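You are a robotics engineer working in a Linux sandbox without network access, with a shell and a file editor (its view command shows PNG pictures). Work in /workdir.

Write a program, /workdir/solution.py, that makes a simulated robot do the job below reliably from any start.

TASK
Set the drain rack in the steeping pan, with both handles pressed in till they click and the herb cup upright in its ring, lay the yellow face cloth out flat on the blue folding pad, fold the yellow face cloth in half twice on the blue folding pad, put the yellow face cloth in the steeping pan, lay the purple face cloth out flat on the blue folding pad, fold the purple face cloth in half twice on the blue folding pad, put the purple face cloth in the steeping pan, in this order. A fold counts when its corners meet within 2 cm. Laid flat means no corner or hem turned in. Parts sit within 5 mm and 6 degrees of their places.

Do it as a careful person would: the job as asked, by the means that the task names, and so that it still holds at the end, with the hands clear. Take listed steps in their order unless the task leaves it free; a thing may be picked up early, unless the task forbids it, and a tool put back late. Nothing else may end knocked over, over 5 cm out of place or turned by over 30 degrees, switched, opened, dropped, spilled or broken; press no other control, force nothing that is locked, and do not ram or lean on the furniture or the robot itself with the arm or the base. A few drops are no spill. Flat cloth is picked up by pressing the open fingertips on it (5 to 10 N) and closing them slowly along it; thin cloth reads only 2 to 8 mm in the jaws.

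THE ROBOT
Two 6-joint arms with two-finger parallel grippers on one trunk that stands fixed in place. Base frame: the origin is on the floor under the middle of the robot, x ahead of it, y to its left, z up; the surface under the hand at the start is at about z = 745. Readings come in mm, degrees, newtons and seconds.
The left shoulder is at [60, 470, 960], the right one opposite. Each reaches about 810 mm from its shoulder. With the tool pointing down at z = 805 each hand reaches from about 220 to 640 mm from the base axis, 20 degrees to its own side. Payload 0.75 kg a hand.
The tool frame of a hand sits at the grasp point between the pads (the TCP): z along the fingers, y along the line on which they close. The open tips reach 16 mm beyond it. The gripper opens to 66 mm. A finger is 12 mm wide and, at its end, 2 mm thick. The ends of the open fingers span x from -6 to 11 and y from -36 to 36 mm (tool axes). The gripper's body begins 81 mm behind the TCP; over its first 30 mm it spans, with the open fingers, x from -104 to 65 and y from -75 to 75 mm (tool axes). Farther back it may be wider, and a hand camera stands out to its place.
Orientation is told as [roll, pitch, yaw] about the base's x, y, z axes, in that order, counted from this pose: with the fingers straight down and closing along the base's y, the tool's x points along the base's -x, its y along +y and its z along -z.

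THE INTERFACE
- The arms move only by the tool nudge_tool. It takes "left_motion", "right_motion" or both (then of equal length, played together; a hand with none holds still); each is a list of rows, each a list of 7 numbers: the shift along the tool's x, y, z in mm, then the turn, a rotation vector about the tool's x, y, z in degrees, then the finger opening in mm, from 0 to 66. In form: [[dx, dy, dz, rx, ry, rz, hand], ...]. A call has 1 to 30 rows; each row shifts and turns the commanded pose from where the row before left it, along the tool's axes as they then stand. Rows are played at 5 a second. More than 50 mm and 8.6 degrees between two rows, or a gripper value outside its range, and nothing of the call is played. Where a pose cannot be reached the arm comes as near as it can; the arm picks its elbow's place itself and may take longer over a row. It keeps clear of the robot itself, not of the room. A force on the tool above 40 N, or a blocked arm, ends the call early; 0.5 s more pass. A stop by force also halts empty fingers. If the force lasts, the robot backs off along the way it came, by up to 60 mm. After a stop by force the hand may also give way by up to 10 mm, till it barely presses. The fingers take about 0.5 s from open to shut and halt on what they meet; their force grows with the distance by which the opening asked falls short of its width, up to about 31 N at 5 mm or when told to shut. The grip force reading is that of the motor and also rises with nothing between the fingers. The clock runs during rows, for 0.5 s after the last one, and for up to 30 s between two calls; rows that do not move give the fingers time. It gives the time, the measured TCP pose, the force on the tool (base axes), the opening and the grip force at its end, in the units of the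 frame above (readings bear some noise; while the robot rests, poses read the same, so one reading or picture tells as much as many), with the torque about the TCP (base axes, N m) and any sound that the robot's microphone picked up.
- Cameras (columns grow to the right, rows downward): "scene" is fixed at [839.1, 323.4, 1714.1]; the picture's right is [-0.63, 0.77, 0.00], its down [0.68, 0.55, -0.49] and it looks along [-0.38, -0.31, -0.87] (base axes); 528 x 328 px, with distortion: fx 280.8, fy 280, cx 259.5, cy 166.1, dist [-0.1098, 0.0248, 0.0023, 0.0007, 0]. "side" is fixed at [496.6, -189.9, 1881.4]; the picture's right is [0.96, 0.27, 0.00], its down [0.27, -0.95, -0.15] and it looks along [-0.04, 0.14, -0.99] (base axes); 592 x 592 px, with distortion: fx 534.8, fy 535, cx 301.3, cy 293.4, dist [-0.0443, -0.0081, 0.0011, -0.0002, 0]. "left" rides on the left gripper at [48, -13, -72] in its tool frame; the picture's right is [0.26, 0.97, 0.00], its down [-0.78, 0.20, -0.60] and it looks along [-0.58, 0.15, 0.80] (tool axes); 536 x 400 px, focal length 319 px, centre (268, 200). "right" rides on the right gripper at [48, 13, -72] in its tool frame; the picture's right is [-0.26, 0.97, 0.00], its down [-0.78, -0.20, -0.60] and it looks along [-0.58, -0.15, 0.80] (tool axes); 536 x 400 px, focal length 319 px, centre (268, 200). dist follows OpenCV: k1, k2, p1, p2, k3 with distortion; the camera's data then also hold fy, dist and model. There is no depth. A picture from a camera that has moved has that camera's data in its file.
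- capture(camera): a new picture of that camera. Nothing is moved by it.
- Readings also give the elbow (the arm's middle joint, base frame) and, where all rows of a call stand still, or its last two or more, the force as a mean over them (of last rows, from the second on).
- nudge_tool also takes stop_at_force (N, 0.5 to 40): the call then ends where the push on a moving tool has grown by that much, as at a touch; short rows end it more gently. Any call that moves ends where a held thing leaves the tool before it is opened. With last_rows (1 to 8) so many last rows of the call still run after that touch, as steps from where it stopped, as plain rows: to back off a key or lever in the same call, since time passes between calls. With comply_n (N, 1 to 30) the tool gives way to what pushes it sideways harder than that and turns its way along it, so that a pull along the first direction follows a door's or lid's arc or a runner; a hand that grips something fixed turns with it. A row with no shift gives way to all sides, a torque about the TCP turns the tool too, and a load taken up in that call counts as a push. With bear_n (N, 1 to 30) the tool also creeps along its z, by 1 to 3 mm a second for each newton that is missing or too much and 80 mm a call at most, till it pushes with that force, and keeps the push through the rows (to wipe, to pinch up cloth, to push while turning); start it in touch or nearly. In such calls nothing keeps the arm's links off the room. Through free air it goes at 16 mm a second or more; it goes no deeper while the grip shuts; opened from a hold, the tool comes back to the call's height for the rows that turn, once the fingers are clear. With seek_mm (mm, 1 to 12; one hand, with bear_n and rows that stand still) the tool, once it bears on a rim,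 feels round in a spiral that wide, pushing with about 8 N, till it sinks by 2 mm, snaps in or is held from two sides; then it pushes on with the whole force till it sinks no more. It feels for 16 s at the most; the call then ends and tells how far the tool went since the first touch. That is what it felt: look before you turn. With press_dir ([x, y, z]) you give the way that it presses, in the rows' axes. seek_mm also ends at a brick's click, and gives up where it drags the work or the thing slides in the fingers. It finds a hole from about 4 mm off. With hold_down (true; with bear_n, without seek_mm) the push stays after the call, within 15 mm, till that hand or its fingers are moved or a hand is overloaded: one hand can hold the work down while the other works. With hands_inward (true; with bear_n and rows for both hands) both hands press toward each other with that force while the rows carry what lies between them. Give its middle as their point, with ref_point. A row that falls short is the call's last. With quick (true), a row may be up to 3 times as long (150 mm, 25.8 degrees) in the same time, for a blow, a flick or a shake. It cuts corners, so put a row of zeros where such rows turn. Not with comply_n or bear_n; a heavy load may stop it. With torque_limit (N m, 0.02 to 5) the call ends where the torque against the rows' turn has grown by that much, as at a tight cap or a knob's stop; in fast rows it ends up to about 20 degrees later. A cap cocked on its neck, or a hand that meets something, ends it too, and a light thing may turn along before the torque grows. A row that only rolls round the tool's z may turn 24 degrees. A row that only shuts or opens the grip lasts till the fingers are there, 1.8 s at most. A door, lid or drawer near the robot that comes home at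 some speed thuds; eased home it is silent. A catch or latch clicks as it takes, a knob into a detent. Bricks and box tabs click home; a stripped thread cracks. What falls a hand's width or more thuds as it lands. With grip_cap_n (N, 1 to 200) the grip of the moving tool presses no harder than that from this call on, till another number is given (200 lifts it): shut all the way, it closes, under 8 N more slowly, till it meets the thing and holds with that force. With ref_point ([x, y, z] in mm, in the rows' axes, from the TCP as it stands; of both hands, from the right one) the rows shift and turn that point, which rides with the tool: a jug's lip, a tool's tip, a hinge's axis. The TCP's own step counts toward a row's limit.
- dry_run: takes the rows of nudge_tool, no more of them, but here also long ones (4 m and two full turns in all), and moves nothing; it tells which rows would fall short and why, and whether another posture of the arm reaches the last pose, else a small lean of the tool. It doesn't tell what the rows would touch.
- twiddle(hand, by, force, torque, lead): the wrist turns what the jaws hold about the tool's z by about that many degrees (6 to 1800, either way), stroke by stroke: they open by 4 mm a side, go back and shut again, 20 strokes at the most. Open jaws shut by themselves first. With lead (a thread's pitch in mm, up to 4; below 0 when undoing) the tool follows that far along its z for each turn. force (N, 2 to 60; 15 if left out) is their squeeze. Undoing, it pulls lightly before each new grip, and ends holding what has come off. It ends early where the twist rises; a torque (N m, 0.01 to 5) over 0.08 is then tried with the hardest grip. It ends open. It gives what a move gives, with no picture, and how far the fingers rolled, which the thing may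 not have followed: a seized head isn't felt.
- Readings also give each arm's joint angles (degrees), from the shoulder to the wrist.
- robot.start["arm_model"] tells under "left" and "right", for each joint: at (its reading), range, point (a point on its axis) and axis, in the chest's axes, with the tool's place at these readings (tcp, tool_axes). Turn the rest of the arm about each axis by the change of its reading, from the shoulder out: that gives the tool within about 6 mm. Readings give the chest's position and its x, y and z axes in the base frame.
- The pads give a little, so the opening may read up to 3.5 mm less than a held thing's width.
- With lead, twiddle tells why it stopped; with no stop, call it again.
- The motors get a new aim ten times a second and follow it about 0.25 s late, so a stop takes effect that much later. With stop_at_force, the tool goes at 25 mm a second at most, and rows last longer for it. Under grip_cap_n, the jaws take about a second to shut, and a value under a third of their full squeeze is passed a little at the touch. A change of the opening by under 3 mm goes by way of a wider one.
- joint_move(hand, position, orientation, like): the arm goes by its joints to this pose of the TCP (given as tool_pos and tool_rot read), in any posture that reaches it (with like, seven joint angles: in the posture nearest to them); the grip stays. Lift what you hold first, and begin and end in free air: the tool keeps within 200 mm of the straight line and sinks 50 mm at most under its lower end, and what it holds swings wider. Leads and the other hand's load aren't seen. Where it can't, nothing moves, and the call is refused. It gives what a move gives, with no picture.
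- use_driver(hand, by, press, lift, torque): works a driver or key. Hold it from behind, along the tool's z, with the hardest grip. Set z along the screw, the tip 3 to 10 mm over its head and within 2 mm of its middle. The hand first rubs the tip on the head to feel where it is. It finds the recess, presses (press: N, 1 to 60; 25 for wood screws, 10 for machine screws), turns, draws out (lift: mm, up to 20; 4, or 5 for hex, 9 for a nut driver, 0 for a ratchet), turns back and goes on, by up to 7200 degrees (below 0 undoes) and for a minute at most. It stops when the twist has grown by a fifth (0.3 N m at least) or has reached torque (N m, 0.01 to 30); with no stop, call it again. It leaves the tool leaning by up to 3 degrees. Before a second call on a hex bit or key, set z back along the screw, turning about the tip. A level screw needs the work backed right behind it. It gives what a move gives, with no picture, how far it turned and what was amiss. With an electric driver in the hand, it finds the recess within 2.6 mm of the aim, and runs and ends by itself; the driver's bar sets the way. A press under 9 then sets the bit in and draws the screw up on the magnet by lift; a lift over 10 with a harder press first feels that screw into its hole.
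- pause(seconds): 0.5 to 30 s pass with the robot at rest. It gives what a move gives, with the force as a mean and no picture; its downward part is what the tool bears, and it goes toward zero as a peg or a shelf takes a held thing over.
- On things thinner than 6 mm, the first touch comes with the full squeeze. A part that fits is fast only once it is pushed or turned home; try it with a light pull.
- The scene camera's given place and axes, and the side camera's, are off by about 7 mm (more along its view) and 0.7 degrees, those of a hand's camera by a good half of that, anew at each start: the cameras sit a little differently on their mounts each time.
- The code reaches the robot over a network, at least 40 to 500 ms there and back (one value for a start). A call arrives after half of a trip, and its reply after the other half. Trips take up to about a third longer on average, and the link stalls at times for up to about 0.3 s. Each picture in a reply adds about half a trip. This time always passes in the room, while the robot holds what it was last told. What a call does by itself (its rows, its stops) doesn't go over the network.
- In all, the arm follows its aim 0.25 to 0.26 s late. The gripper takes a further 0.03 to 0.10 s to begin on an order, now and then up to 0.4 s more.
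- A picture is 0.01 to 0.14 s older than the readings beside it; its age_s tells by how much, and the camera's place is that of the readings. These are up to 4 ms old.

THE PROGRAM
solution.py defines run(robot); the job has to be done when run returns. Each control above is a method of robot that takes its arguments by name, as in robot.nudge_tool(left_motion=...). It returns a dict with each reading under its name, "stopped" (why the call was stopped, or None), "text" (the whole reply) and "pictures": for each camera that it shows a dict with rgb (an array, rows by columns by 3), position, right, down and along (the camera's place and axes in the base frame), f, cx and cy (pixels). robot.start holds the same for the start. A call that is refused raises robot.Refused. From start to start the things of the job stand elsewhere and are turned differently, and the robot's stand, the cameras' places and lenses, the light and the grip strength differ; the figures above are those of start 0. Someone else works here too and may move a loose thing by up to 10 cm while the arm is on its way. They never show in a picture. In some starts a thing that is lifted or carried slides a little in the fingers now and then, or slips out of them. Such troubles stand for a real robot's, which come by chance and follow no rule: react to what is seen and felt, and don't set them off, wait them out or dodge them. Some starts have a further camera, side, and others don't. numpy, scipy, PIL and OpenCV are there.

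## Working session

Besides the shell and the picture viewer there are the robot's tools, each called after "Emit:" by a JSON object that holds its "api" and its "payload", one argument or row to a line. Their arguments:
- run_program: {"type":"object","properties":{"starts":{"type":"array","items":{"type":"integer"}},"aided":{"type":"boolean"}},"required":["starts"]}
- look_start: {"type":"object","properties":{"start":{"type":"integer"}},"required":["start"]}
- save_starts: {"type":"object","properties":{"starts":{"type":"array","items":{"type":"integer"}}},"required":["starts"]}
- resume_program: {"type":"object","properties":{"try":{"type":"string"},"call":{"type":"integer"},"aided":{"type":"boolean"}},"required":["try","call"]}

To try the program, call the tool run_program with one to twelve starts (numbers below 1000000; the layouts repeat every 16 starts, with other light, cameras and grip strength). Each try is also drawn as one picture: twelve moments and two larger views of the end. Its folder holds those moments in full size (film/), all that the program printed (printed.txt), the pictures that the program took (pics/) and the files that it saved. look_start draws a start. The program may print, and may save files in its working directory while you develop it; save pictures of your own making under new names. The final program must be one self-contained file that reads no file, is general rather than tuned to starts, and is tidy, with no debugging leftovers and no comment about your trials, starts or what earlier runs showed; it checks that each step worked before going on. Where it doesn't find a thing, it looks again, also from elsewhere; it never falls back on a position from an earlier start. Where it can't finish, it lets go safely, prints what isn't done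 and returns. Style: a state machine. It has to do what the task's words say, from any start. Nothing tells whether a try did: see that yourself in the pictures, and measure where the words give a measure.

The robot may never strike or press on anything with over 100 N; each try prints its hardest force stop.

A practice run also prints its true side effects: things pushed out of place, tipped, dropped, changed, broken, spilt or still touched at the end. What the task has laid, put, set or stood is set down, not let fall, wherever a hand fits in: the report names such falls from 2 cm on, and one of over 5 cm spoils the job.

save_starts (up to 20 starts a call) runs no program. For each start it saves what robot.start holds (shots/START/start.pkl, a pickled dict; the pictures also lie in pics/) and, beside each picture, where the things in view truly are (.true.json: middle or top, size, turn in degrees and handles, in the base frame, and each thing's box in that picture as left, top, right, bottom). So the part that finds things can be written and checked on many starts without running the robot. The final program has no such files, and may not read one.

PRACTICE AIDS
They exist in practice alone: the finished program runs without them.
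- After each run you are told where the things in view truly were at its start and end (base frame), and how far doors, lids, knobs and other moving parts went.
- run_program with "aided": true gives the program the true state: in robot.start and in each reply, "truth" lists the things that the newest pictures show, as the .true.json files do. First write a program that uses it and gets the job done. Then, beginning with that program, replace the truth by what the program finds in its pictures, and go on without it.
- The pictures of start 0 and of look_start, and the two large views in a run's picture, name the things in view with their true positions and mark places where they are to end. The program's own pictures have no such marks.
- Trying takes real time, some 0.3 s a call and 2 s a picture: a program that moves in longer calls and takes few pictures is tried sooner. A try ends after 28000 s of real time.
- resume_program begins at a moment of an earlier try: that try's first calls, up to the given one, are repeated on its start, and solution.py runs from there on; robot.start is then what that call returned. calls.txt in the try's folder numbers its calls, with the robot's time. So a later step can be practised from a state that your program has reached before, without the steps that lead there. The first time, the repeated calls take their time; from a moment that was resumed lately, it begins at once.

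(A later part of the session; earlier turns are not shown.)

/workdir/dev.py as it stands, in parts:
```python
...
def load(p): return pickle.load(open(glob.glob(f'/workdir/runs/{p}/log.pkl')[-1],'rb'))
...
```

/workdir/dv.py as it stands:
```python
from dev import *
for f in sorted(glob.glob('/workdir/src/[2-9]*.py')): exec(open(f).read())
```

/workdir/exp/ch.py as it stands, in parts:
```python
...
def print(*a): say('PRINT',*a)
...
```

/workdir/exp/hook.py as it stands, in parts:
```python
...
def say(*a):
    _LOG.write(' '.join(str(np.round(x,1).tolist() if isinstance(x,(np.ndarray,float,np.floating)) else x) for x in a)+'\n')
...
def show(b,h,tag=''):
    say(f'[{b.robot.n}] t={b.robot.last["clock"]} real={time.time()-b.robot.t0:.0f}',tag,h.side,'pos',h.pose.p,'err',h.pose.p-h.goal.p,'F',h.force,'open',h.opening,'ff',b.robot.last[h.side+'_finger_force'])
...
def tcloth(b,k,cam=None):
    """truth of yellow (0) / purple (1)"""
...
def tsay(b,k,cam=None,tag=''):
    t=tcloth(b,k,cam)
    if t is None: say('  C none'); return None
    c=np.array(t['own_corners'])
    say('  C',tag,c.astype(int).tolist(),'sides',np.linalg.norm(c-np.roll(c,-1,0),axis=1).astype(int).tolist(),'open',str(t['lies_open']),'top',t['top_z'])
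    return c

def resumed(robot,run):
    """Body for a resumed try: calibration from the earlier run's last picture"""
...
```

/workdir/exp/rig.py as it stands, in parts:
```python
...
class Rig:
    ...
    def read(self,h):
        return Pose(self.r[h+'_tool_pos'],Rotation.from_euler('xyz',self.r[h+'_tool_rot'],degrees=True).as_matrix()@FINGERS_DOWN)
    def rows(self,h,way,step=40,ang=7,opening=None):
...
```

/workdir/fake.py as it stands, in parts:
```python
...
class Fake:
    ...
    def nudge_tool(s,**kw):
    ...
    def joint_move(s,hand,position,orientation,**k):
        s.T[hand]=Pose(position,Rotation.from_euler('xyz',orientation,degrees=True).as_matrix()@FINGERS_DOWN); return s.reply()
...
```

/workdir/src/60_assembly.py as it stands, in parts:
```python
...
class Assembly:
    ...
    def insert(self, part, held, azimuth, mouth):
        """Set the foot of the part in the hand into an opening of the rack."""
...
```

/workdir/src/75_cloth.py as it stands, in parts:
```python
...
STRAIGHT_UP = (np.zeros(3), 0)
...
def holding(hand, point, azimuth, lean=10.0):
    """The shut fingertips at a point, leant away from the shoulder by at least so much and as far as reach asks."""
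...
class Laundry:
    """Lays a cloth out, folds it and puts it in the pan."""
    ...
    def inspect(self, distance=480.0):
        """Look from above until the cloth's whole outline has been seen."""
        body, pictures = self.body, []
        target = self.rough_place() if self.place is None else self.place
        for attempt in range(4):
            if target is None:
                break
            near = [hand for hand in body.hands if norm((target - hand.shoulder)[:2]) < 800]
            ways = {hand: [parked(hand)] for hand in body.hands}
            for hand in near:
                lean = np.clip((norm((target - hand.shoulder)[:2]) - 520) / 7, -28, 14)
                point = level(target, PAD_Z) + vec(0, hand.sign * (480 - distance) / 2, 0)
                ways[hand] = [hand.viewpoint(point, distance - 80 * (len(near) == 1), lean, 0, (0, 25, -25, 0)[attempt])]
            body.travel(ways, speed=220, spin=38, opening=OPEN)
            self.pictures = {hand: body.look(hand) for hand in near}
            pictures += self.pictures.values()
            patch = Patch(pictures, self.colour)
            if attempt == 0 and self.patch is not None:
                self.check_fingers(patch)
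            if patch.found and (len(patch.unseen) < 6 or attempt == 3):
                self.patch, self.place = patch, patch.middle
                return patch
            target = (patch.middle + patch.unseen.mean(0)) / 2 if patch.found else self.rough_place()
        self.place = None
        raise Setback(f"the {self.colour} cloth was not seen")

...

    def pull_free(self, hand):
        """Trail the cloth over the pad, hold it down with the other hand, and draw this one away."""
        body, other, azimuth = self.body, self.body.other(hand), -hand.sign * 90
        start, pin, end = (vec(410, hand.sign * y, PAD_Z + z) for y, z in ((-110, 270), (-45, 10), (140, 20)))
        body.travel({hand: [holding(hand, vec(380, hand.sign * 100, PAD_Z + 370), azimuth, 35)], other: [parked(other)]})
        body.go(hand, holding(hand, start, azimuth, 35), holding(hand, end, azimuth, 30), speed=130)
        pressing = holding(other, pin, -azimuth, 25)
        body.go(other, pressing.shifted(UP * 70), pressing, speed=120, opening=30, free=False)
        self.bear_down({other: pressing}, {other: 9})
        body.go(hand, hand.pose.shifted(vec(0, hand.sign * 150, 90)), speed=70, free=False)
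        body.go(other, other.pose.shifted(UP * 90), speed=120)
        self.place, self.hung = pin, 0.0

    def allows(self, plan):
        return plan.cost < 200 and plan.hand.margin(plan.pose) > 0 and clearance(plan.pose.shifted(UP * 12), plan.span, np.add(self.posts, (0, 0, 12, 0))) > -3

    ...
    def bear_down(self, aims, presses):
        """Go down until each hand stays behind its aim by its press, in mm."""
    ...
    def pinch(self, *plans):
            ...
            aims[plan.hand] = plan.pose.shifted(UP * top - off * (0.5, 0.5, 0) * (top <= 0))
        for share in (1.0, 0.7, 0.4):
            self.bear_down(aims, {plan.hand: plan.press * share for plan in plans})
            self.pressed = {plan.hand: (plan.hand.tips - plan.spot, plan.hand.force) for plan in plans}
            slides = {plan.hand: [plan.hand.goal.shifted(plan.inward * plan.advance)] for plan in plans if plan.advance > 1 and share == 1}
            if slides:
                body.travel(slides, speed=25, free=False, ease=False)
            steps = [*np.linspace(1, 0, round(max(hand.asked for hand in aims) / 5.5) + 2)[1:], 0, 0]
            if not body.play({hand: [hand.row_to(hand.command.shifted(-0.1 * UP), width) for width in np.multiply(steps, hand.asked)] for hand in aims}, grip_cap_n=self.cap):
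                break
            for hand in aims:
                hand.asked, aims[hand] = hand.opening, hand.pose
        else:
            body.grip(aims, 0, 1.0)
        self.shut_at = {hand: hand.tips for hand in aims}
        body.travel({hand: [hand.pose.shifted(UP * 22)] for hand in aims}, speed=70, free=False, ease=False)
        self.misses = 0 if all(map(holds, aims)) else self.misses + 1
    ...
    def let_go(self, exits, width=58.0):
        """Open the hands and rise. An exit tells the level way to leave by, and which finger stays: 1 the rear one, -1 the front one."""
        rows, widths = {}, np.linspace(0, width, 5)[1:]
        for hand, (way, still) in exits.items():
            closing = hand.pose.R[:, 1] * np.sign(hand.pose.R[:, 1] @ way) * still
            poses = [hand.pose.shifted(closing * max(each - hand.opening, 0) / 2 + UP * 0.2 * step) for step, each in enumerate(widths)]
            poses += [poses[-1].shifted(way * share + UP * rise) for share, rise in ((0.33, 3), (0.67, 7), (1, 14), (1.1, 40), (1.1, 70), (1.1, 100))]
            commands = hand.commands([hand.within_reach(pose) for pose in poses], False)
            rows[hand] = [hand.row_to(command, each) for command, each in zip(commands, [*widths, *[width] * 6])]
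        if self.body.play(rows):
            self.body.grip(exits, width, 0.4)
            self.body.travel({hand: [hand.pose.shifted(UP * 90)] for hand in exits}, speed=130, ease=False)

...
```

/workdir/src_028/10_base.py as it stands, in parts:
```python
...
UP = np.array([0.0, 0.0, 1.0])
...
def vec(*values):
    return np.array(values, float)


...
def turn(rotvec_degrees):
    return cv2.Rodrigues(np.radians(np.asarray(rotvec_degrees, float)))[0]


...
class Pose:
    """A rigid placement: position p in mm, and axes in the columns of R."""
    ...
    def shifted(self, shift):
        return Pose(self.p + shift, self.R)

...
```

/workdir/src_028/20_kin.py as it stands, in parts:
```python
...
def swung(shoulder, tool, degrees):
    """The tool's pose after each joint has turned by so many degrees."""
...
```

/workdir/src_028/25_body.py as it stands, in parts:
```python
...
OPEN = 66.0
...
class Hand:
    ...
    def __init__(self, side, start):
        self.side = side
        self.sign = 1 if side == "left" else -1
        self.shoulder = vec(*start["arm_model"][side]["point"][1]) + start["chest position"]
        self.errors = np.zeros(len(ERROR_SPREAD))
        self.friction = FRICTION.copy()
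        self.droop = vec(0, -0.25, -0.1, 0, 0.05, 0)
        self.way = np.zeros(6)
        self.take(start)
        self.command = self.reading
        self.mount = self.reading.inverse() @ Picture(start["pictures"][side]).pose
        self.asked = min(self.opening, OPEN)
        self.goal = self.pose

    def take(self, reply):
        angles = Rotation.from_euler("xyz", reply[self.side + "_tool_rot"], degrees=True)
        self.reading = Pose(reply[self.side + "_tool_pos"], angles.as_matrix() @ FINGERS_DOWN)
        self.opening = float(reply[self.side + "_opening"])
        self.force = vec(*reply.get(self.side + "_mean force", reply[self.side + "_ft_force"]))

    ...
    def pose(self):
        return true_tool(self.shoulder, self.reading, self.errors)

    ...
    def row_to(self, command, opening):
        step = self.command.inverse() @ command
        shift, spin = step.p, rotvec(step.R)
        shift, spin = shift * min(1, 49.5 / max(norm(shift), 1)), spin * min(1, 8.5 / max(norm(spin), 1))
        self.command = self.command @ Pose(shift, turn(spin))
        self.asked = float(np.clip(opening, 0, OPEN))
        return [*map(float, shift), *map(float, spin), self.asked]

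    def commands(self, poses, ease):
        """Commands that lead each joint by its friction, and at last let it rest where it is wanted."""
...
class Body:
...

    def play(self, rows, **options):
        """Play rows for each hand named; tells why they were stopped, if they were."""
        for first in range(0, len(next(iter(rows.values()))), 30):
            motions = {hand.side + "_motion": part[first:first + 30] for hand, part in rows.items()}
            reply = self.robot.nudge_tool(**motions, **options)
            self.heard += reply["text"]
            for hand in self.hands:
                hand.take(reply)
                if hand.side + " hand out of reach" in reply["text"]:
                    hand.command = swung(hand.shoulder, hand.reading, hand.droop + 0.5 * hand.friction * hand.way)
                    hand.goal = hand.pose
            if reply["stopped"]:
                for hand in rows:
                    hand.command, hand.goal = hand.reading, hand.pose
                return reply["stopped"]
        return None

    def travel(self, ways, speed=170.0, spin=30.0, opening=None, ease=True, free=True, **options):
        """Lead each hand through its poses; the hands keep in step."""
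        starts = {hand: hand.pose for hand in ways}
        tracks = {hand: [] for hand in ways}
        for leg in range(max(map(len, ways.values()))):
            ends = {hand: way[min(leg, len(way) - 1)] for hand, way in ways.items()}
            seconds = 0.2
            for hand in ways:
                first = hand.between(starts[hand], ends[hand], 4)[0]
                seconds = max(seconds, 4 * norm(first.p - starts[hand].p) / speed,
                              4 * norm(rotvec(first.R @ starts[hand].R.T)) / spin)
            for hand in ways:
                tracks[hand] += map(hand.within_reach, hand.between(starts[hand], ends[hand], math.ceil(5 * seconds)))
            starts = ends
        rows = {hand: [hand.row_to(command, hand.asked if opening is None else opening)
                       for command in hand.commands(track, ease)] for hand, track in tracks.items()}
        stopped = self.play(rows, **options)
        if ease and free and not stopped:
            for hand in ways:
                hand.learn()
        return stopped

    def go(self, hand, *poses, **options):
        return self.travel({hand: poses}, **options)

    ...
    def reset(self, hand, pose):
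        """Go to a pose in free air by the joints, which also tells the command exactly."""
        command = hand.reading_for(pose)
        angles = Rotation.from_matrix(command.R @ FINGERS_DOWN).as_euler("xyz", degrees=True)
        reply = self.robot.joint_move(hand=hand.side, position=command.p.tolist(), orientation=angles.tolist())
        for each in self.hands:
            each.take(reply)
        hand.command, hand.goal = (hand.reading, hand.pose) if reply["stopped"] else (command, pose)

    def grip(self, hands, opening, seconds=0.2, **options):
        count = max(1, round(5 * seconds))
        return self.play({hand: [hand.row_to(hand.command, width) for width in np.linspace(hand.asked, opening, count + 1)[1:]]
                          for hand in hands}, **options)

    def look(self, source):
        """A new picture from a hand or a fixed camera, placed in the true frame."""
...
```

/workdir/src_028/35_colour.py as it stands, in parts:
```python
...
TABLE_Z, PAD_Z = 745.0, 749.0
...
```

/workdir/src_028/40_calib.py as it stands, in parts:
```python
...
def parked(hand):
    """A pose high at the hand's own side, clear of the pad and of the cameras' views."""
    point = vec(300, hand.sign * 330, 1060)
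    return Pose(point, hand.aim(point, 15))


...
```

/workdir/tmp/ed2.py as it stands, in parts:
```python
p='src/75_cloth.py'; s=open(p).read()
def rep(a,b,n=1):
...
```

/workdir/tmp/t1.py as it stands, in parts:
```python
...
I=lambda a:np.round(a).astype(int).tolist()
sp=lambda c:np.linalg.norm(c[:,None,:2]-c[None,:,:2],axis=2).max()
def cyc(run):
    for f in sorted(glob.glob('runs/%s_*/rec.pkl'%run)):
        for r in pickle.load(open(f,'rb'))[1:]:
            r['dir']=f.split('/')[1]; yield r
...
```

```bash
cd /workdir && grep -h "out of reach\|can't take" runs/02[78]_start*/dev.log | cut -c1-260 | head -14; echo; grep -h -B3 -A2 "can't take" runs/028_start86/dev.log | cut -c1-220 | head -20; cat src/20_kin.py; grep -n "def parked" -A8 src/*.py
```

```text
   # 418 nudge_tool 770.5 None ["left hand out of reach, approached as far as the arm can: row 2 (row 2: the arm can't take that pose from this posture; short by 3.0 mm and 5.0 degrees)"]
   # 501 nudge_tool 876.3 None ["left hand out of reach, approached as far as the arm can: row 2 (row 2: the arm can't take that pose from this posture; short by 10.0 mm and 5.0 degrees)"]
   # 157 nudge_tool 241.9 None ['left hand out of reach, approached as far as the arm can: row 6 (row 6: joint 5 at its end (1 is at the shoulder); short by 19.0 mm and 7.0 degrees)']
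   # 252 nudge_tool 419.0 None ["left hand out of reach, approached as far as the arm can: row 2 (row 2: the arm can't take that pose from this posture; short by 13.0 mm and 5.0 degrees)"]
   # 234 nudge_tool 468.1 None ["left hand out of reach, approached as far as the arm can: row 2 (row 2: the arm can't take that pose from this posture; short by 4.0 mm and 1.0 degrees)"]
   # 238 nudge_tool 476.0 None ["left hand out of reach, approached as far as the arm can: row 2 (row 2: the arm can't take that pose from this posture; short by 6.0 mm and 2.0 degrees)"]
   # 239 nudge_tool 478.1 None ["left hand out of reach, approached as far as the arm can: row 6 (row 6: the arm can't take that pose from this posture; short by 7.0 mm and 2.0 degrees)"]
   # 240 nudge_tool 479.2 None ["left hand out of reach, approached as far as the arm can: row 1 (row 1: the arm can't take that pose from this posture; short by 26.0 mm and 8.0 degrees)"]
   # 243 nudge_tool 481.6 None ["left hand out of reach, approached as far as the arm can: row 1 (row 1: the arm can't take that pose from this posture; short by 33.0 mm and 8.0 degrees)"]
   # 261 nudge_tool 514.4 None ["right hand out of reach, approached as far as the arm can: row 1 (row 1: the arm can't take that pose from this posture; short by 33.0 mm and 6.0 degrees)"]
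   # 263 nudge_tool 516.3 None ["right hand out of reach, approached as far as the arm can: row 1 (row 1: the arm can't take that pose from this posture; short by 33.0 mm and 7.0 degrees)"]
   # 269 nudge_tool 529.7 None ["right hand out of reach, approached as far as the arm can: row 1 (row 1: the arm can't take that pose from this posture; short by 42.0 mm and 8.0 degrees)"]
   # 274 nudge_tool 536.1 None ['left hand out of reach, approached as far as the arm can: row 2 (row 2: the arm is stretched; short by 33.0 mm and 6.0 degrees)']
   # 280 nudge_tool 544.5 None ['right hand out of reach, approached as far as the arm can: row 3 (row 3: joint 6 at its end (1 is at the shoulder); short by 9.0 mm and 1.0 degrees)']

> fold_twice [241] t=397.5 real=610
  P l scoop skew 0 roll 0 spot [378.3, 144.9] az 11 span 54 lean 12 off [2.5, 2.4, 2.4] F [-5.0, 4.0, 13.0] shut [4.4, -0.9, -4.1] jaw 3.9
  N mid err [[-18, 14], [1, -2], [-2, 1], [-17, 4]] true [[-16, 2], [-43, 269], [-23, 274]] wide 274 279
   # 252 nudge_tool 419.0 None ["left hand out of reach, approached as far as the arm can: row 2 (row 2: the arm can't take that pose from this posture; short by 13.0 mm and 5.0 degrees)"]
  E l [402.0, -54.5, 787.6] err [1.6, -1.0, 6.6] F [-7.0, 13.0, -0.0] way 0 tilt 23 3.5
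  C fold_twice_held [[335, -83, 759], [337, -90, 779], [354, -75, 779], [351, -86, 753]] sides [21, 22, 28, 17] open 0.25 top 812.0


# ---------------------------------------------------------------- the arm's build

UPPER_ARM, FOREARM, HAND_LENGTH = 305.9, 300.0, 199.7


def arm_frames(shoulder, tool):
    """A point on each of the six joints and its axis, with the elbow up."""
    wrist = tool.p - HAND_LENGTH * tool.R[:, 2]
    span = min(norm(wrist - shoulder), UPPER_ARM + FOREARM - 0.1)
    out = unit(wrist - shoulder)
    side = unit(np.cross(UP, out))
    along = (UPPER_ARM ** 2 - FOREARM ** 2 + span ** 2) / (2 * span)
    elbow = shoulder + along * out + math.sqrt(max(UPPER_ARM ** 2 - along ** 2, 0)) * np.cross(out, side)
    forearm = unit(wrist - elbow)
    pitch = unit(np.cross(forearm, tool.R[:, 2]))
    return (np.array([shoulder, shoulder, elbow, wrist, wrist, wrist]),
            np.array([UP, side, side, forearm, pitch, tool.R[:, 2]]))


def swung(shoulder, tool, degrees):
    """The tool's pose after each joint has turned by so many degrees."""
    points, axes = arm_frames(shoulder, tool)
    p, R = tool.p, tool.R
    for point, axis, angle in zip(points[::-1], axes[::-1], degrees[::-1]):
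        step = turn(axis * angle)
        p, R = point + step @ (p - point), step @ R
    return Pose(p, R)


def joint_steps(shoulder, tool, goal):
    """The joints' turns, in degrees, that lead from a tool pose to one nearby."""
    points, axes = arm_frames(shoulder, tool)
    jacobian = np.vstack([np.cross(axes, tool.p - points).T / HAND_LENGTH, axes.T])
    gap = np.concatenate([np.degrees(goal.p - tool.p) / HAND_LENGTH, rotvec(goal.R @ tool.R.T)])
    return np.linalg.solve(jacobian.T @ jacobian + 1e-4 * np.eye(6), jacobian.T @ gap)


# An arm's errors: six joint zeros, the foot's shift and tilt, two link lengths, the camera's shift and turn.
ERROR_SPREAD = vec(1, 0.5, 0.6, 2.5, 2, 2, 4, 4, 2.5, 0.4, 0.4, 1, 1, 3, 3, 4, 0.25, 0.25, 0.25)


def true_tool(shoulder, reading, errors):
    """Where the tool truly is when the motors give this reading."""
    points, axes = arm_frames(shoulder, reading)
    tool = swung(shoulder, reading, errors[:6])
    tilt = turn([errors[9], errors[10], 0])
    longer = errors[11] * unit(points[2] - shoulder) + errors[12] * axes[3]
    return Pose(shoulder + errors[6:9] + tilt @ (tool.p + longer - shoulder), tilt @ tool.R)


def true_mount(mount, errors):
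    return mount @ Pose(errors[13:16], turn(errors[16:19]))
src/40_calib.py:89:def parked(hand):
src/40_calib.py-90-    """A pose high at the hand's own side, clear of the pad and of the cameras' views."""
src/40_calib.py-91-    point = vec(300, hand.sign * 330, 1060)
src/40_calib.py-92-    return Pose(point, hand.aim(point, 15))
src/40_calib.py-93-
src/40_calib.py-94-
src/40_calib.py-95-def gather_sights(body, hand, rack):
src/40_calib.py-96-    """Look at the rack from several sides; gives the sights and the rack's last pose."""
src/40_calib.py-97-    sights = []
```

```bash
cd /workdir && sed -n '250,254p' runs/028_start86/calls.txt | cut -c1-500; ls runs/028_start86 | head -20; for s in 027_start7{2,3,4,5,6,7,8,9} 027_start8{0,1,2,3} 028_start8{4,5,6,7,8,9} 028_start9{0,1,2,3,4,5}; do awk -v s=$s '/^> /{t=$2} /^I /{t="I"$3} /out of reach, app/{print s,t,$2,substr($0,index($0,"row")-0,110)}' runs/$s/dev.log | head -4; done
```

```text
250 414.9 s capture
251 417.7 s nudge_tool
252 419.0 s nudge_tool
253 421.8 s nudge_tool
254 422.9 s nudge_tool
P
calls.txt
dev.log
film
film.png
pics
printed.txt
rec.pkl
solution.py
027_start73 fold_twice 418 row 2 (row 2: the arm can't take that pose from this posture; short by 3.0 mm and 5.0 degrees)"]
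027_start74 fold_twice 501 row 2 (row 2: the arm can't take that pose from this posture; short by 10.0 mm and 5.0 degrees)"]
027_start81 fit_cup 157 row 6 (row 6: joint 5 at its end (1 is at the shoulder); short by 19.0 mm and 7.0 degrees)']
028_start86 fold_twice 252 row 2 (row 2: the arm can't take that pose from this posture; short by 13.0 mm and 5.0 degrees)"]
028_start88 fold_twice 234 row 2 (row 2: the arm can't take that pose from this posture; short by 4.0 mm and 1.0 degrees)"]
028_start88 fold_twice 238 row 2 (row 2: the arm can't take that pose from this posture; short by 6.0 mm and 2.0 degrees)"]
028_start88 recover 239 row 6 (row 6: the arm can't take that pose from this posture; short by 7.0 mm and 2.0 degrees)"]
028_start88 recover 240 row 1 (row 1: the arm can't take that pose from this posture; short by 26.0 mm and 8.0 degrees)"]
028_start90 fold_twice 335 row 2 (row 2: the arm can't take that pose from this posture; short by 3.0 mm and 2.0 degrees)"]
028_start92 fold_twice 324 row 1 (row 1: the arm can't take that pose from this posture; short by 4.0 mm and 2.0 degrees)"]
```

```bash
cd /workdir && cat tmp/u2.py; sed -n 1,14p tmp/t1.py; timeout 100 ./py tmp/u2.py 029 | cut -c1-200 | head -70
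```

```text
import sys; sys.path.insert(0,'tmp')
from t1 import *
for r in cyc(sys.argv[1]):
    if r.get('ix') is None or 'fold_twice_El' not in r: continue
    E=r.get('ev',[]); s=f"{r['start']}{r['colour'][0]} c{r['v']['cap']} f{r['v'].get('f_first')} j{r['fold_twice_Pl']['jaw']:.1f},{r['fold_twice_El']['jaw']:.1f}"
    h=[e for e in E if e['kind']=='hem'][-1]['true']; m=[e for e in E if e['kind']=='mid'][-1]; c=m['true']
    s+=f" L{I((h[2]-h[3])[:2])} mid{I((c[1]-c[0])[:2])} eB{I((m['est']-c)[0,:2])}"
    for k,e in enumerate([e for e in E if e['kind']=='stack']):
        t=e['true']
        if t is None: continue
        if k==0: s+=f" dB{I((t-c)[0,:2])} Bm-tips{I((t[3]-r['fold_twice_El']['tips'])[:2])} {I((t-t[0])[1:,:2])} eB{I((e['est']-t)[0,:2])}"
        s+=f" w{sp(t):.0f}/{e['r']:.0f}"
    for e in E:
        if e['kind']=='pan0' and e['true'] is not None: t=e['true']; s+=f" PAN r{r['v']['st_roll']} w{sp(t):.0f} {I((t-t[0])[1:,:2])} {int(e['ok'])}"
    print(s.replace(', ',','))
import pickle,glob,numpy as np,sys
I=lambda a:np.round(a).astype(int).tolist()
sp=lambda c:np.linalg.norm(c[:,None,:2]-c[None,:,:2],axis=2).max()
def cyc(run):
    for f in sorted(glob.glob('runs/%s_*/rec.pkl'%run)):
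        for r in pickle.load(open(f,'rb'))[1:]:
            r['dir']=f.split('/')[1]; yield r
if __name__=='__main__':
  for r in cyc(sys.argv[1]):
    E=r.get('ev',[])
    for i,e in enumerate(E):
        if e['kind']!='scoop' or e['true'] is None: continue
        b=[x for x in E[:i] if x['kind']=='stack'][-1]['true']; a=[x for x in E[i:] if x['kind'] in('stack','pan0')]
        s=f"{r['start']}{r['colour'][0]} c{r['v']['cap']} {e['v']} adv{e['adv']:.0f} got{(e['shut']-e['spot'])@e['inward']:.0f} jaw{e['jaw']:.1f} y{I((b-e['shut'])[:,1])} lift y{I((e['true']-e['tips'])[:,1])} z{I((e['true']-e['tips'])[:,2])} w{sp(b):.0f}"
100y c200 f0 j3.3,2.5 L[-6,-14] mid[-12,-2] eB[-13,-1] dB[0,0] Bm-tips[-96,158] [[-12,-3],[-21,-3],[-46,164]] eB[-13,-6] w170/inf
100y c200 f1 j4.3,4.3 L[-6,-13] mid[3,-7] eB[-4,-3] dB[1,0] Bm-tips[-54,-28] [[5,-17],[8,-24],[16,-16]] eB[-5,-8] w25/inf
100y c200 f1 j4.3,4.0 L[3,-10] mid[9,-3] eB[-3,-1] dB[0,1] Bm-tips[-71,-11] [[7,-10],[-1,-11],[-1,0]] eB[-4,-6] w13/10 PAN r26 w35 [[8,-26],[0,-35],[-4,-24]] 0
101y c12 f1 j4.7,4.7 L[-2,-12] mid[10,0] eB[0,-1] dB[0,0] Bm-tips[-71,-2] [[2,-4],[-14,3],[-15,17]] eB[0,0] w27/21 w22/16 w31/14 PAN r16 w34 [[1,-25],[-9,-32],[-7,-33]] 1
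101p c12 f0 j4.5,4.7 L[-4,-12] mid[-1,-3] eB[-6,-4] dB[-2,-2] Bm-tips[-63,4] [[5,-19],[-13,3],[-11,16]] eB[-4,-7] w38/inf
101p c12 f1 j4.3,5.0 L[0,-11] mid[-4,3] eB[-8,-1]
102y c200 f1 j4.1,4.1 L[-8,-13] mid[2,0] eB[-1,-2] dB[0,1] Bm-tips[-64,-20] [[-1,-2],[7,-20],[13,-9]] eB[-1,-8] w21/17 w15/14 PAN r21 w20 [[-9,-3],[-12,-16],[-15,-5]] 1
102p c200 f1 j3.8,3.7 L[-2,-19] mid[0,-1] eB[-3,-3] dB[0,1] Bm-tips[-62,-11] [[-1,-5],[8,-1],[11,-2]] eB[-3,-5] w12/12 PAN r21 w9 [[-5,-7],[1,-9],[3,-8]] 1
102p c200 f1 j3.3,3.3 L[0,-15] mid[0,-1] eB[-9,2] dB[1,-6] Bm-tips[-65,1] [[6,-18],[-5,17],[-2,25]] eB[-10,3] w44/inf
103y c12 f0 j4.3,4.1 L[-3,-10] mid[9,-3] eB[2,-1] dB[-3,0] Bm-tips[-67,-8] [[13,-13],[-3,-2],[4,5]] eB[5,-6] w20/inf
103y c12 f0 j4.4,2.9 L[-2,-14] mid[5,-3] eB[-7,-1] dB[0,1] Bm-tips[-98,140] [[5,-3],[-8,7],[-38,152]] eB[-7,-7] w161/inf
103y c12 f1 j4.7,4.6 L[0,-15] mid[7,-8] eB[0,4] dB[-1,-1] Bm-tips[-62,-18] [[7,-7],[8,-5],[13,5]] eB[1,0] w14/inf
103y c12 f0 j4.1,4.0 L[-7,-12] mid[2,0] eB[-8,2] dB[-1,0] Bm-tips[-69,-3] [[3,-9],[-10,-6],[-5,5]] eB[-6,-1] w16/11 PAN r26 w18 [[2,-12],[-10,-15],[-5,-3]] 1
107y c12 f1 j4.7,4.6 L[-7,-17] mid[5,-8] eB[-3,-4] dB[0,5] Bm-tips[-74,-20] [[4,-8],[16,-25],[25,-18]] eB[-3,-6] w31/34 w13/19
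107y c12 f0 j4.6,3.9 L[-1,-12] mid[3,-7] eB[-3,-2] dB[0,3] Bm-tips[-67,0] [[3,-19],[-19,8],[-13,8]] eB[1,-17] w35/32 w30/25 w32/25 w47/16 PAN r16 w95 [[41,-85],[26,-86],[32,-89]] 0
96y c200 f1 j3.9,4.0 L[-10,-13] mid[5,0] eB[-4,0] dB[-1,5] Bm-tips[-53,-4] [[7,-2],[41,-15],[57,11]] eB[-3,-10] w58/inf
96y c200 f1 j5.5,5.4 L[-4,-19] mid[7,-12] eB[-7,-7] dB[0,1] Bm-tips[-56,-25] [[1,-18],[-8,-23],[-4,-22]] eB[-5,-18] w24/10 PAN r21 w94 [[44,-82],[34,-86],[37,-86]] 0
97y c12 f0 j4.7,4.6 L[-7,-20] mid[4,-7] eB[0,1] dB[-3,-2] Bm-tips[-69,1] [[5,-18],[-12,8],[-6,14]] eB[1,-10] w34/32 w24/inf
97y c12 f1 j4.4,4.4 L[-5,-13] mid[6,-7] eB[-1,0] dB[-1,1] Bm-tips[-57,-16] [[7,-7],[12,-18],[21,-8]] eB[0,-6] w22/inf
99y c12 f0 j3.7,3.5 L[-6,-8] mid[-3,2] eB[-3,0] dB[0,1] Bm-tips[-66,5] [[-5,-5],[-19,4],[-11,17]] eB[-3,0] w23/22 w15/10
```

```bash
cd /workdir && cat > tmp/w1.py <<'E'
import sys; sys.path.insert(0,'tmp')
from t1 import *
from dv import *
k=0;L=[]
for r in cyc('029'):
    for e in r.get('ev',[]):
        if e['kind']=='stack' and e['true'] is not None and sp(e['true'])<22:
            lk=[l for l in r['looks'] if l['state']=='EVEN_CORNERS'][0]
            if k==0: print(lk['t'])
            k+=1; print(r['dir'],lk['n'],I(sp(e['true'])),lk['t']['size'] if 'size' in lk['t'] else '',lk['t']['lies_open']); L.append((r['dir'],lk['n'][-1])); break
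import cv2
ims=[]
for d,n in L[:8]:
    p=pickle.load(open(f'runs/{d}/P/{n:04d}.pkl','rb')); ims.append(cv2.imdecode(p['rgb'],1)[40:360,90:450,::-1])
while len(ims)<8: ims.append(ims[0]*0)
cv2.imwrite('tmp/a.png',np.vstack([np.hstack(ims[:4]),np.hstack(ims[4:8])]))
E
timeout 100 ./py tmp/w1.py
```

```text
{'name': 'face cloth', 'centre': [367.0, -19.0, 762.0], 'corners': [[302.0, 55.0, 761.0], [300.0, -89.0, 764.0], [422.0, -92.0, 776.0], [436.0, 44.0, 754.0]], 'top_z': 792.0, 'own_corners': [[301.0, -78.0, 752.0], [308.0, -88.0, 759.0], [300.0, -89.0, 764.0], [300.0, -78.0, 771.0]], 'lies_open': 0.26}
029_start100 [738, 739] 13  0.26
029_start102 [259, 260] 21  0.28
029_start102 [413, 414] 12  0.27
029_start103 [287, 288] 20  0.27
029_start103 [590, 591] 14  0.26
029_start103 [752, 753] 16  0.28
029_start107 [267, 268] 13  0.28
029_start99 [737, 738] 15  0.27
```

View /workdir/tmp/a.png

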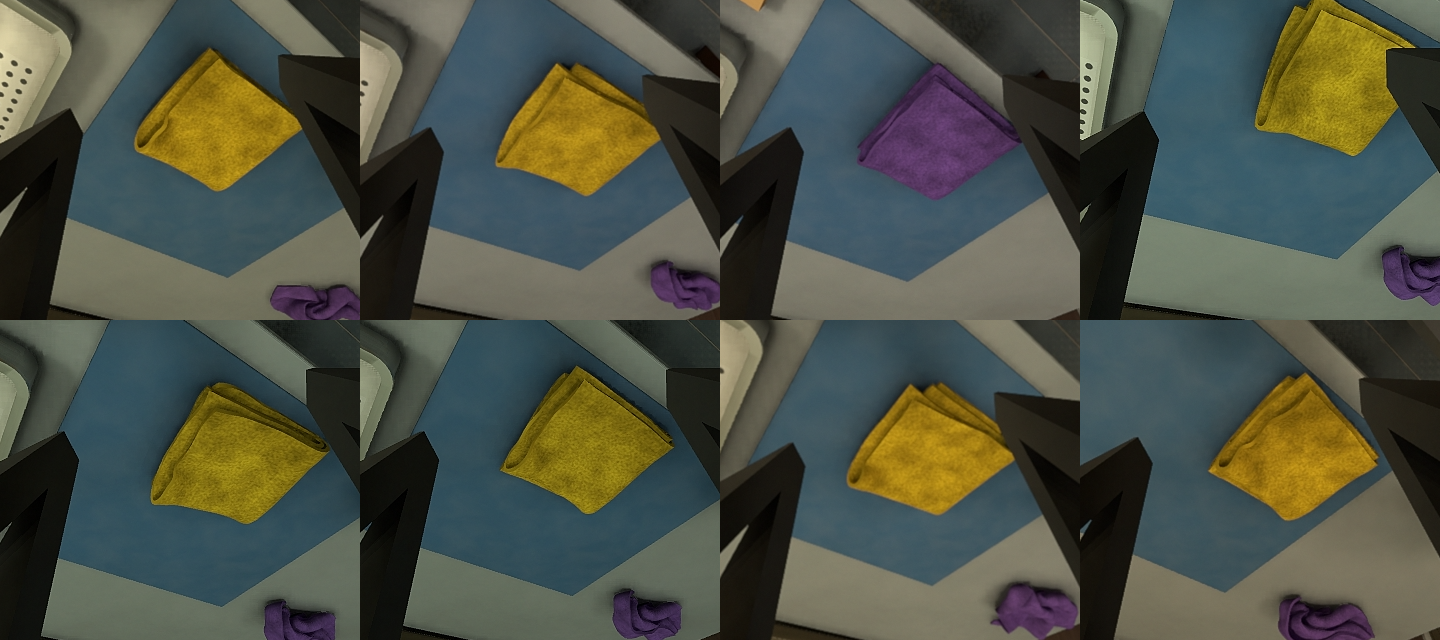

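```bash
cd /workdir && cp -r src src_029 && ./py - <<'E'
import re
s=open('src/25_body.py').read()
a=s.index('    def play(self'); b=s.index('    def travel(self')
s=s[:a]+'''    def play(self, steps, **options):
        """Take each hand named through steps of a command and an opening; tells why they were stopped, if they were."""
        while any(steps.values()):
            told = {hand: [(hand.row_to(*step), hand.command) for step in part[:30]] for hand, part in steps.items()}
            reply = self.robot.nudge_tool(**{hand.side + "_motion": [row for row, _ in part] for hand, part in told.items()}, **options)
            self.heard += reply["text"]
            for hand in self.hands:
                hand.take(reply)
            if reply["stopped"]:
                for hand in steps:
                    hand.command, hand.goal = hand.reading, hand.pose
                return reply["stopped"]
            short = dict(re.findall(r"(\\w+) hand out of reach[^:]*: row (\\d+)", reply["text"]))
            played = max(map(int, short.values()), default=30)
            for hand in steps:
                row, hand.command = told[hand][:played][-1]
                hand.asked = row[-1]
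                if hand.side in short:
                    hand.command = swung(hand.shoulder, hand.reading, hand.droop + 0.5 * hand.friction * hand.way)
                    hand.adrift = True
            steps = {hand: part[played:] for hand, part in steps.items()}
        return None

'''+s[b:]
s=s.replace('''        rows = {hand: [hand.row_to(command, hand.asked if opening is None else opening)
                       for command in hand.commands(track, ease)] for hand, track in tracks.items()}
        stopped = self.play(rows, **options)
''','''        stopped = self.play({hand: [(command, hand.asked if opening is None else opening) for command in hand.commands(track, ease)]
                             for hand, track in tracks.items()}, **options)
''')
s=s.replace('''[hand.row_to(hand.command, width) for width in''','''[(hand.command, width) for width in''')
s=s.replace('''        self.way = np.zeros(6)
''','''        self.way, self.adrift, self.posture = np.zeros(6), False, list(start[side + "_joint angles"])
''')
s=s.replace('''        reply = self.robot.joint_move(hand=hand.side, position=command.p.tolist(), orientation=angles.tolist())
''','''        hand.adrift = False
        reply = self.robot.joint_move(hand=hand.side, position=command.p.tolist(), orientation=angles.tolist(), like=hand.posture)
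''')
open('src/25_body.py','w').write(s)
s=open('src/75_cloth.py').read()
s=s.replace('''            if not body.play({hand: [hand.row_to(hand.command.shifted(-0.1 * UP), width) for width in np.multiply(steps, hand.asked)] for hand in aims}, grip_cap_n=self.cap):''',
'''            if not body.play({hand: [(hand.command.shifted(-0.1 * (k + 1) * UP), step * hand.asked) for k, step in enumerate(steps)]
                              for hand in aims}, grip_cap_n=self.cap):''')
s=s.replace('''        rows, widths = {}, np''','''        steps, widths = {}, np''')
s=s.replace('''            rows[hand] = [hand.row_to(command, each) for command, each in zip(commands, [*widths, *[width] * 6])]
        if self.body.play(rows):''','''            steps[hand] = list(zip(commands, [*widths, *[width] * 6]))
        if self.body.play(steps):''')
s=s.replace('''        body, pictures = self.body, []
        target''','''        body, pictures = self.body, []
        for hand in body.hands:
            if hand.adrift:
                body.reset(hand, parked(hand))
        target''')
open('src/75_cloth.py','w').write(s)
E
head -22 src/10_base.py; grep -n "" runs/029_start105/dev.log | sed -n '14,42p' | cut -c1-230; ./py -c "
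import pickle;s=pickle.load(open('shots/105/start.pkl','rb'));print([k for k in s],s['left_joint angles'])"
```

```text
import collections
import enum
import itertools
import math

import cv2
import numpy as np
from scipy import ndimage
from scipy.optimize import least_squares
from scipy.spatial.transform import Rotation

UP = np.array([0.0, 0.0, 1.0])
FINGERS_DOWN = np.diag([-1.0, 1.0, -1.0])


# ---------------------------------------------------------------- geometry

def vec(*values):
    return np.array(values, float)


def norm(v):
14:   T drain  [550, -329, 765] y90 t0 | herb c [666, -264, 787] y171 t0 | liftin [670, -330, 797] y33 t0 | liftin [430, -329, 797] y-88 t0 | steepi [548, -330, 770] y-90 t0
15:ASSEMBLED 132
16:STATE LAY_OUT 138
17:I [141] LAY_OUT area 25 flat False unseen 0 [[380, 288], [487, 324], [417, 467], [340, 456]] [2, 5, 0, 5]
18:  C  [[364, 448, 748], [351, 344, 748], [475, 318, 749], [362, 477, 775]] sides [104, 126, 196, 39] open 0.25 top 812.0
19:> hang [141] t=281.3 real=249
20:  P l corner [487, 324] 82 neat 5 hem 1 rel -49 tab 26 spot [473.9, 332.9] az 16 span 44 lean 12 off [-2.6, 0.2, -4.3] F [-1.0, -1.0, 22.0] shut [-0.2, 1.6, -4.4] jaw 8.9
21:I [155] LAY_OUT area 44 flat False unseen 0 [[335, 113], [478, -6], [459, 313], [353, 242]] [8, 5, 7, 0]
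22:  C  [[474, -8, 752], [338, 96, 781], [450, 252, 765], [499, 114, 754]] sides [173, 192, 146, 124] open 0.48 top 788.0
23:> spread [155] t=317.4 real=325
24:   # 159 nudge_tool 330.8 stopped in row 6 (right hand): the held thing left the tool; the commanded pose is now the measured one []
25:  P l corner [459, 313] 84 neat 7 hem 1 rel -53 tab 26 spot [448.5, 286.0] az -86 span 44 lean 12 off [-1.9, -2.9, -1.1] F [8.0, -2.0, 11.0] shut [-2.6, -3.5, -1.1] jaw 7.3
26:  P r corner [478, -6] 97 neat 5 hem 1 rel 69 tab 26 spot [487.2, 16.9] az 72 span 44 lean 36 off [-3.8, 3.4, 0.6] F [10.0, 10.0, -1.0] shut [-4.3, 3.8, 1.2] jaw 3.3
27:  E l [357.1, 158.7, 765.7] err [2.8, -1.8, 3.6] F [-2.0, 4.0, 1.0] way 0 tilt 20 6.7
28:  E r [358.1, -105.5, 772.7] err [3.8, 6.6, 10.6] F [-4.0, -2.0, 1.0] way 0 tilt 21 3.2
29:> pull_free [172] t=362.5 real=439
30:PRINT LAY_OUT: the yellow cloth stayed on a fingertip
31:> recover [178] t=385.6 real=499
32:> pull_free [184] t=397.8 real=526
33:PRINT LAY_OUT: the yellow cloth stayed on a fingertip
34:> recover [190] t=420.5 real=599
35:> pull_free [196] t=432.4 real=631
36:PRINT LAY_OUT: the yellow cloth stayed on a fingertip
37:> recover [202] t=455.0 real=698
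38:> pull_free [208] t=466.7 real=733
39:PRINT LAY_OUT: the yellow cloth stayed on a fingertip
40:> recover [214] t=489.5 real=804
41:> pull_free [220] t=501.2 real=839
42:PRINT LAY_OUT: the yellow cloth stayed on a fingertip
['stopped', 'text', 'clock', 'left_tool_pos', 'left_tool_rot', 'left_ft_force', 'left_moment', 'left_opening', 'left_finger_force', 'left_joint angles', 'left_elbow', 'right_tool_pos', 'right_tool_rot', 'right_ft_force', 'right_moment', 'right_opening', 'right_finger_force', 'right_joint angles', 'right_elbow', 'chest position', 'chest axes', 'pictures', 'arm_model'] [51.4, 14.4, 0.0, 72.4, 0.0, 93.8, 51.3]
```

```bash
cd /workdir && sed -i 's/^import math$/import math\nimport re/' src/10_base.py && timeout 60 ./py tmp/v.py 029_start105 168 200 - 4 400; ls runs/029_start105/P | sed -n '55,80p' | tr '\n' ' '
```

```text
9
0181.pkl 0182.pkl 0184.pkl 0193.pkl 0194.pkl 0196.pkl 0205.pkl 0206.pkl 0208.pkl 0217.pkl 0218.pkl 0220.pkl 0229.pkl 0230.pkl 0232.pkl 0241.pkl 0242.pkl 0244.pkl 0253.pkl 0254.pkl 0256.pkl 0265.pkl 0266.pkl 0268.pkl 0277.pkl 0278.pkl 
```

View /workdir/tmp/a.png

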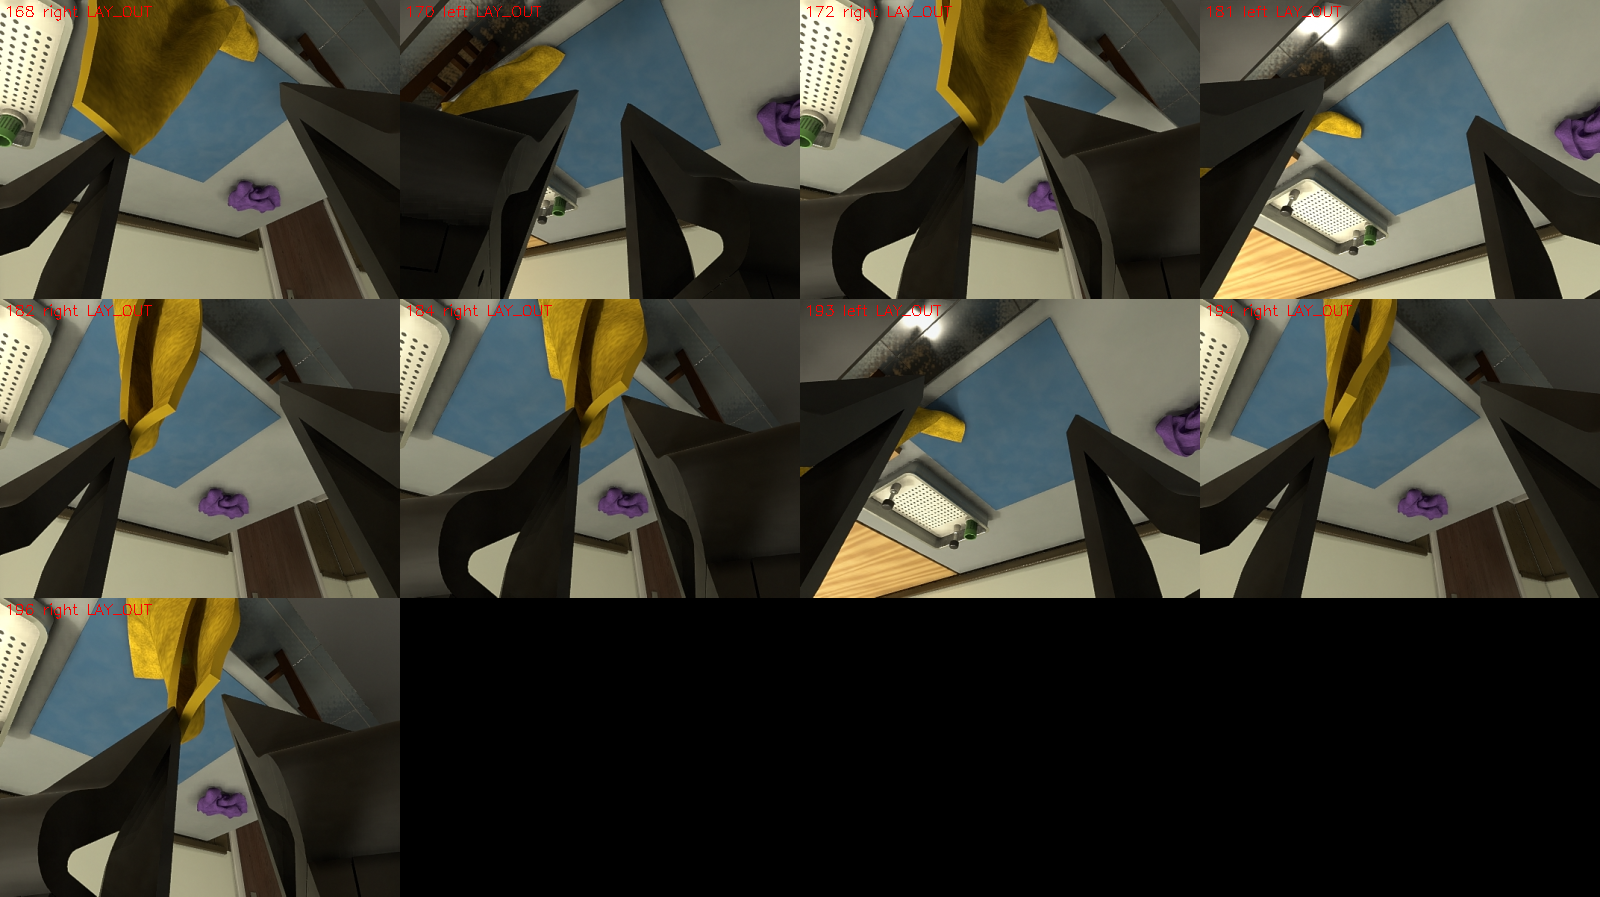

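```bash
cd /workdir && ./py - <<'E'
s=open('src/75_cloth.py').read()
a=s.index('    def pull_free(self'); b=s.index('    def allows(self')
s=s[:a]+'''    def pull_free(self, hand):
        """Trail the cloth over the pad, take it with the other hand close behind this one, and draw this one out of it."""
        body, other, azimuth = self.body, self.body.other(hand), -hand.sign * 90
        start, spot, end = (vec(410, hand.sign * y, PAD_Z + z) for y, z in ((-110, 270), (15, 4), (100, 18)))
        body.travel({hand: [holding(hand, vec(380, hand.sign * 100, PAD_Z + 370), azimuth, 35)], other: [parked(other)]})
        body.go(hand, holding(hand, start, azimuth, 35), holding(hand, end, azimuth, 42), speed=130, opening=24)
        taking = holding(other, spot, -azimuth, 35)
        body.go(other, taking.shifted(vec(0, other.sign * 40, 80)), taking.shifted(UP * 10), speed=120, opening=OPEN, free=False)
        self.bear_down({other: taking}, {other: 6})
        body.grip([other], 0, 2.4)
        body.go(hand, hand.pose.shifted(-150 * hand.pose.R[:, 2]), speed=60, free=False)
        self.let_go({other: STRAIGHT_UP})
        self.place, self.hung = spot, 0.0

'''+s[b:]
open('src/75_cloth.py','w').write(s)
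E
cat > exp/r1.py <<'E'
def run(robot):
    b=resumed(robot,'029'); b.tag='free'
    W=Laundry(b,Pose(vec(495,5,PAD_Z),np.eye(3)),'yellow',Pose(vec(548,-330,759),np.eye(3)),np.array([[0,0,0,1.]]))
    tr=b.travel
    def travel(ways,**k):
        r=tr(ways,**k)
        for h in ways: say('  ',h.side[0],h.tips,'err',h.pose.p-h.goal.p,'F',h.force.round(),h.opening)
        b.look('side' if 'side' in b.fixed else 'scene'); tsay(b,0)
        return r
    b.travel=travel
    for k in range(2):
        W.pull_free(b.right); say('LEFT jaw',b.left.opening); b.look(b.right); b.look(b.left); t=tcloth(b,0,'scene')
        if t['top_z']<830: say('FREE',k); break
    b.travel=tr
    # short rows
    b.travel({h:[parked(h)] for h in b.hands},speed=200,opening=OPEN)
    far=parked(b.left); far=Pose(vec(170,120,1000),far.R@turn(vec(0,-40,0)))
    r=b.travel({b.left:[far,parked(b.left)],b.right:[parked(b.right).shifted(vec(100,0,0)),parked(b.right).shifted(vec(0,60,60))]},speed=200)
    for h in b.hands: show(b,h,'after short'); say(h.adrift)
    for h in b.hands: b.reset(h,parked(h)); show(b,h,'reset'); say(b.robot.last[h.side+'_joint angles'])
E
./ex.sh exp/r1.py
```

```text
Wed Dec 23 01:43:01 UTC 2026
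```

Emit:
{"api": "resume_program", "payload": {
  "try": "029_start105",
  "call": 168,
  "aided": true
}}

```text
start 105: the program ran to its end; ended at 442 s after 36 calls; force stops 1, the hardest at 40 N; side effects: yellow cloth is still touched; picture: runs/031_start105/film.png
truly, at the start (base frame, mm): drain rack middle [571.0, 18.0, 765.0], turned 62.0 degrees; herb cup middle [338.0, -388.0, 774.0], turned 169.0 degrees; lifting handle middle [314.0, -289.0, 778.0], turned 95.0 degrees; lifting handle middle [348.0, -80.0, 782.0], turned -83.0 degrees; face cloth middle [391.0, 384.0, 770.0], its own corners [[364.0, 448.0, 748.0], [351.0, 344.0, 748.0], [475.0, 318.0, 749.0], [362.0, 477.0, 775.0]], 25% lying open; blue folding pad top [495.0, 5.0, 749.0], turned 90.0 degrees; pan top [545.0, -330.0, 749.0], turned -90.0 degrees; face cloth middle [653.0, 368.0, 765.0], its own corners [[678.0, 359.0, 748.0], [592.0, 303.0, 763.0], [766.0, 412.0, 748.0], [663.0, 517.0, 748.0]], 37% lying open; steeping pan middle [545.0, -330.0, 770.0], turned -90.0 degrees
truly, at the end (base frame, mm): drain rack middle [550.0, -329.0, 765.0], turned 90.0 degrees; herb cup middle [666.0, -264.0, 787.0], turned 171.0 degrees; lifting handle middle [670.0, -330.0, 797.0], turned 33.0 degrees; lifting handle middle [430.0, -329.0, 797.0], turned -88.0 degrees; face cloth middle [326.0, -333.0, 854.0], its own corners [[290.0, -352.0, 1037.0], [356.0, -410.0, 814.0], [269.0, -238.0, 706.0], [342.0, -413.0, 774.0]], 16% lying open; blue folding pad top [495.0, 5.0, 749.0], turned 90.0 degrees; pan top [548.0, -330.0, 749.0], turned 90.0 degrees; face cloth middle [653.0, 368.0, 765.0], its own corners [[678.0, 359.0, 748.0], [592.0, 303.0, 763.0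], [766.0, 412.0, 748.0], [663.0, 517.0, 748.0]], 37% lying open; steeping pan middle [548.0, -330.0, 770.0], turned -90.0 degrees
```

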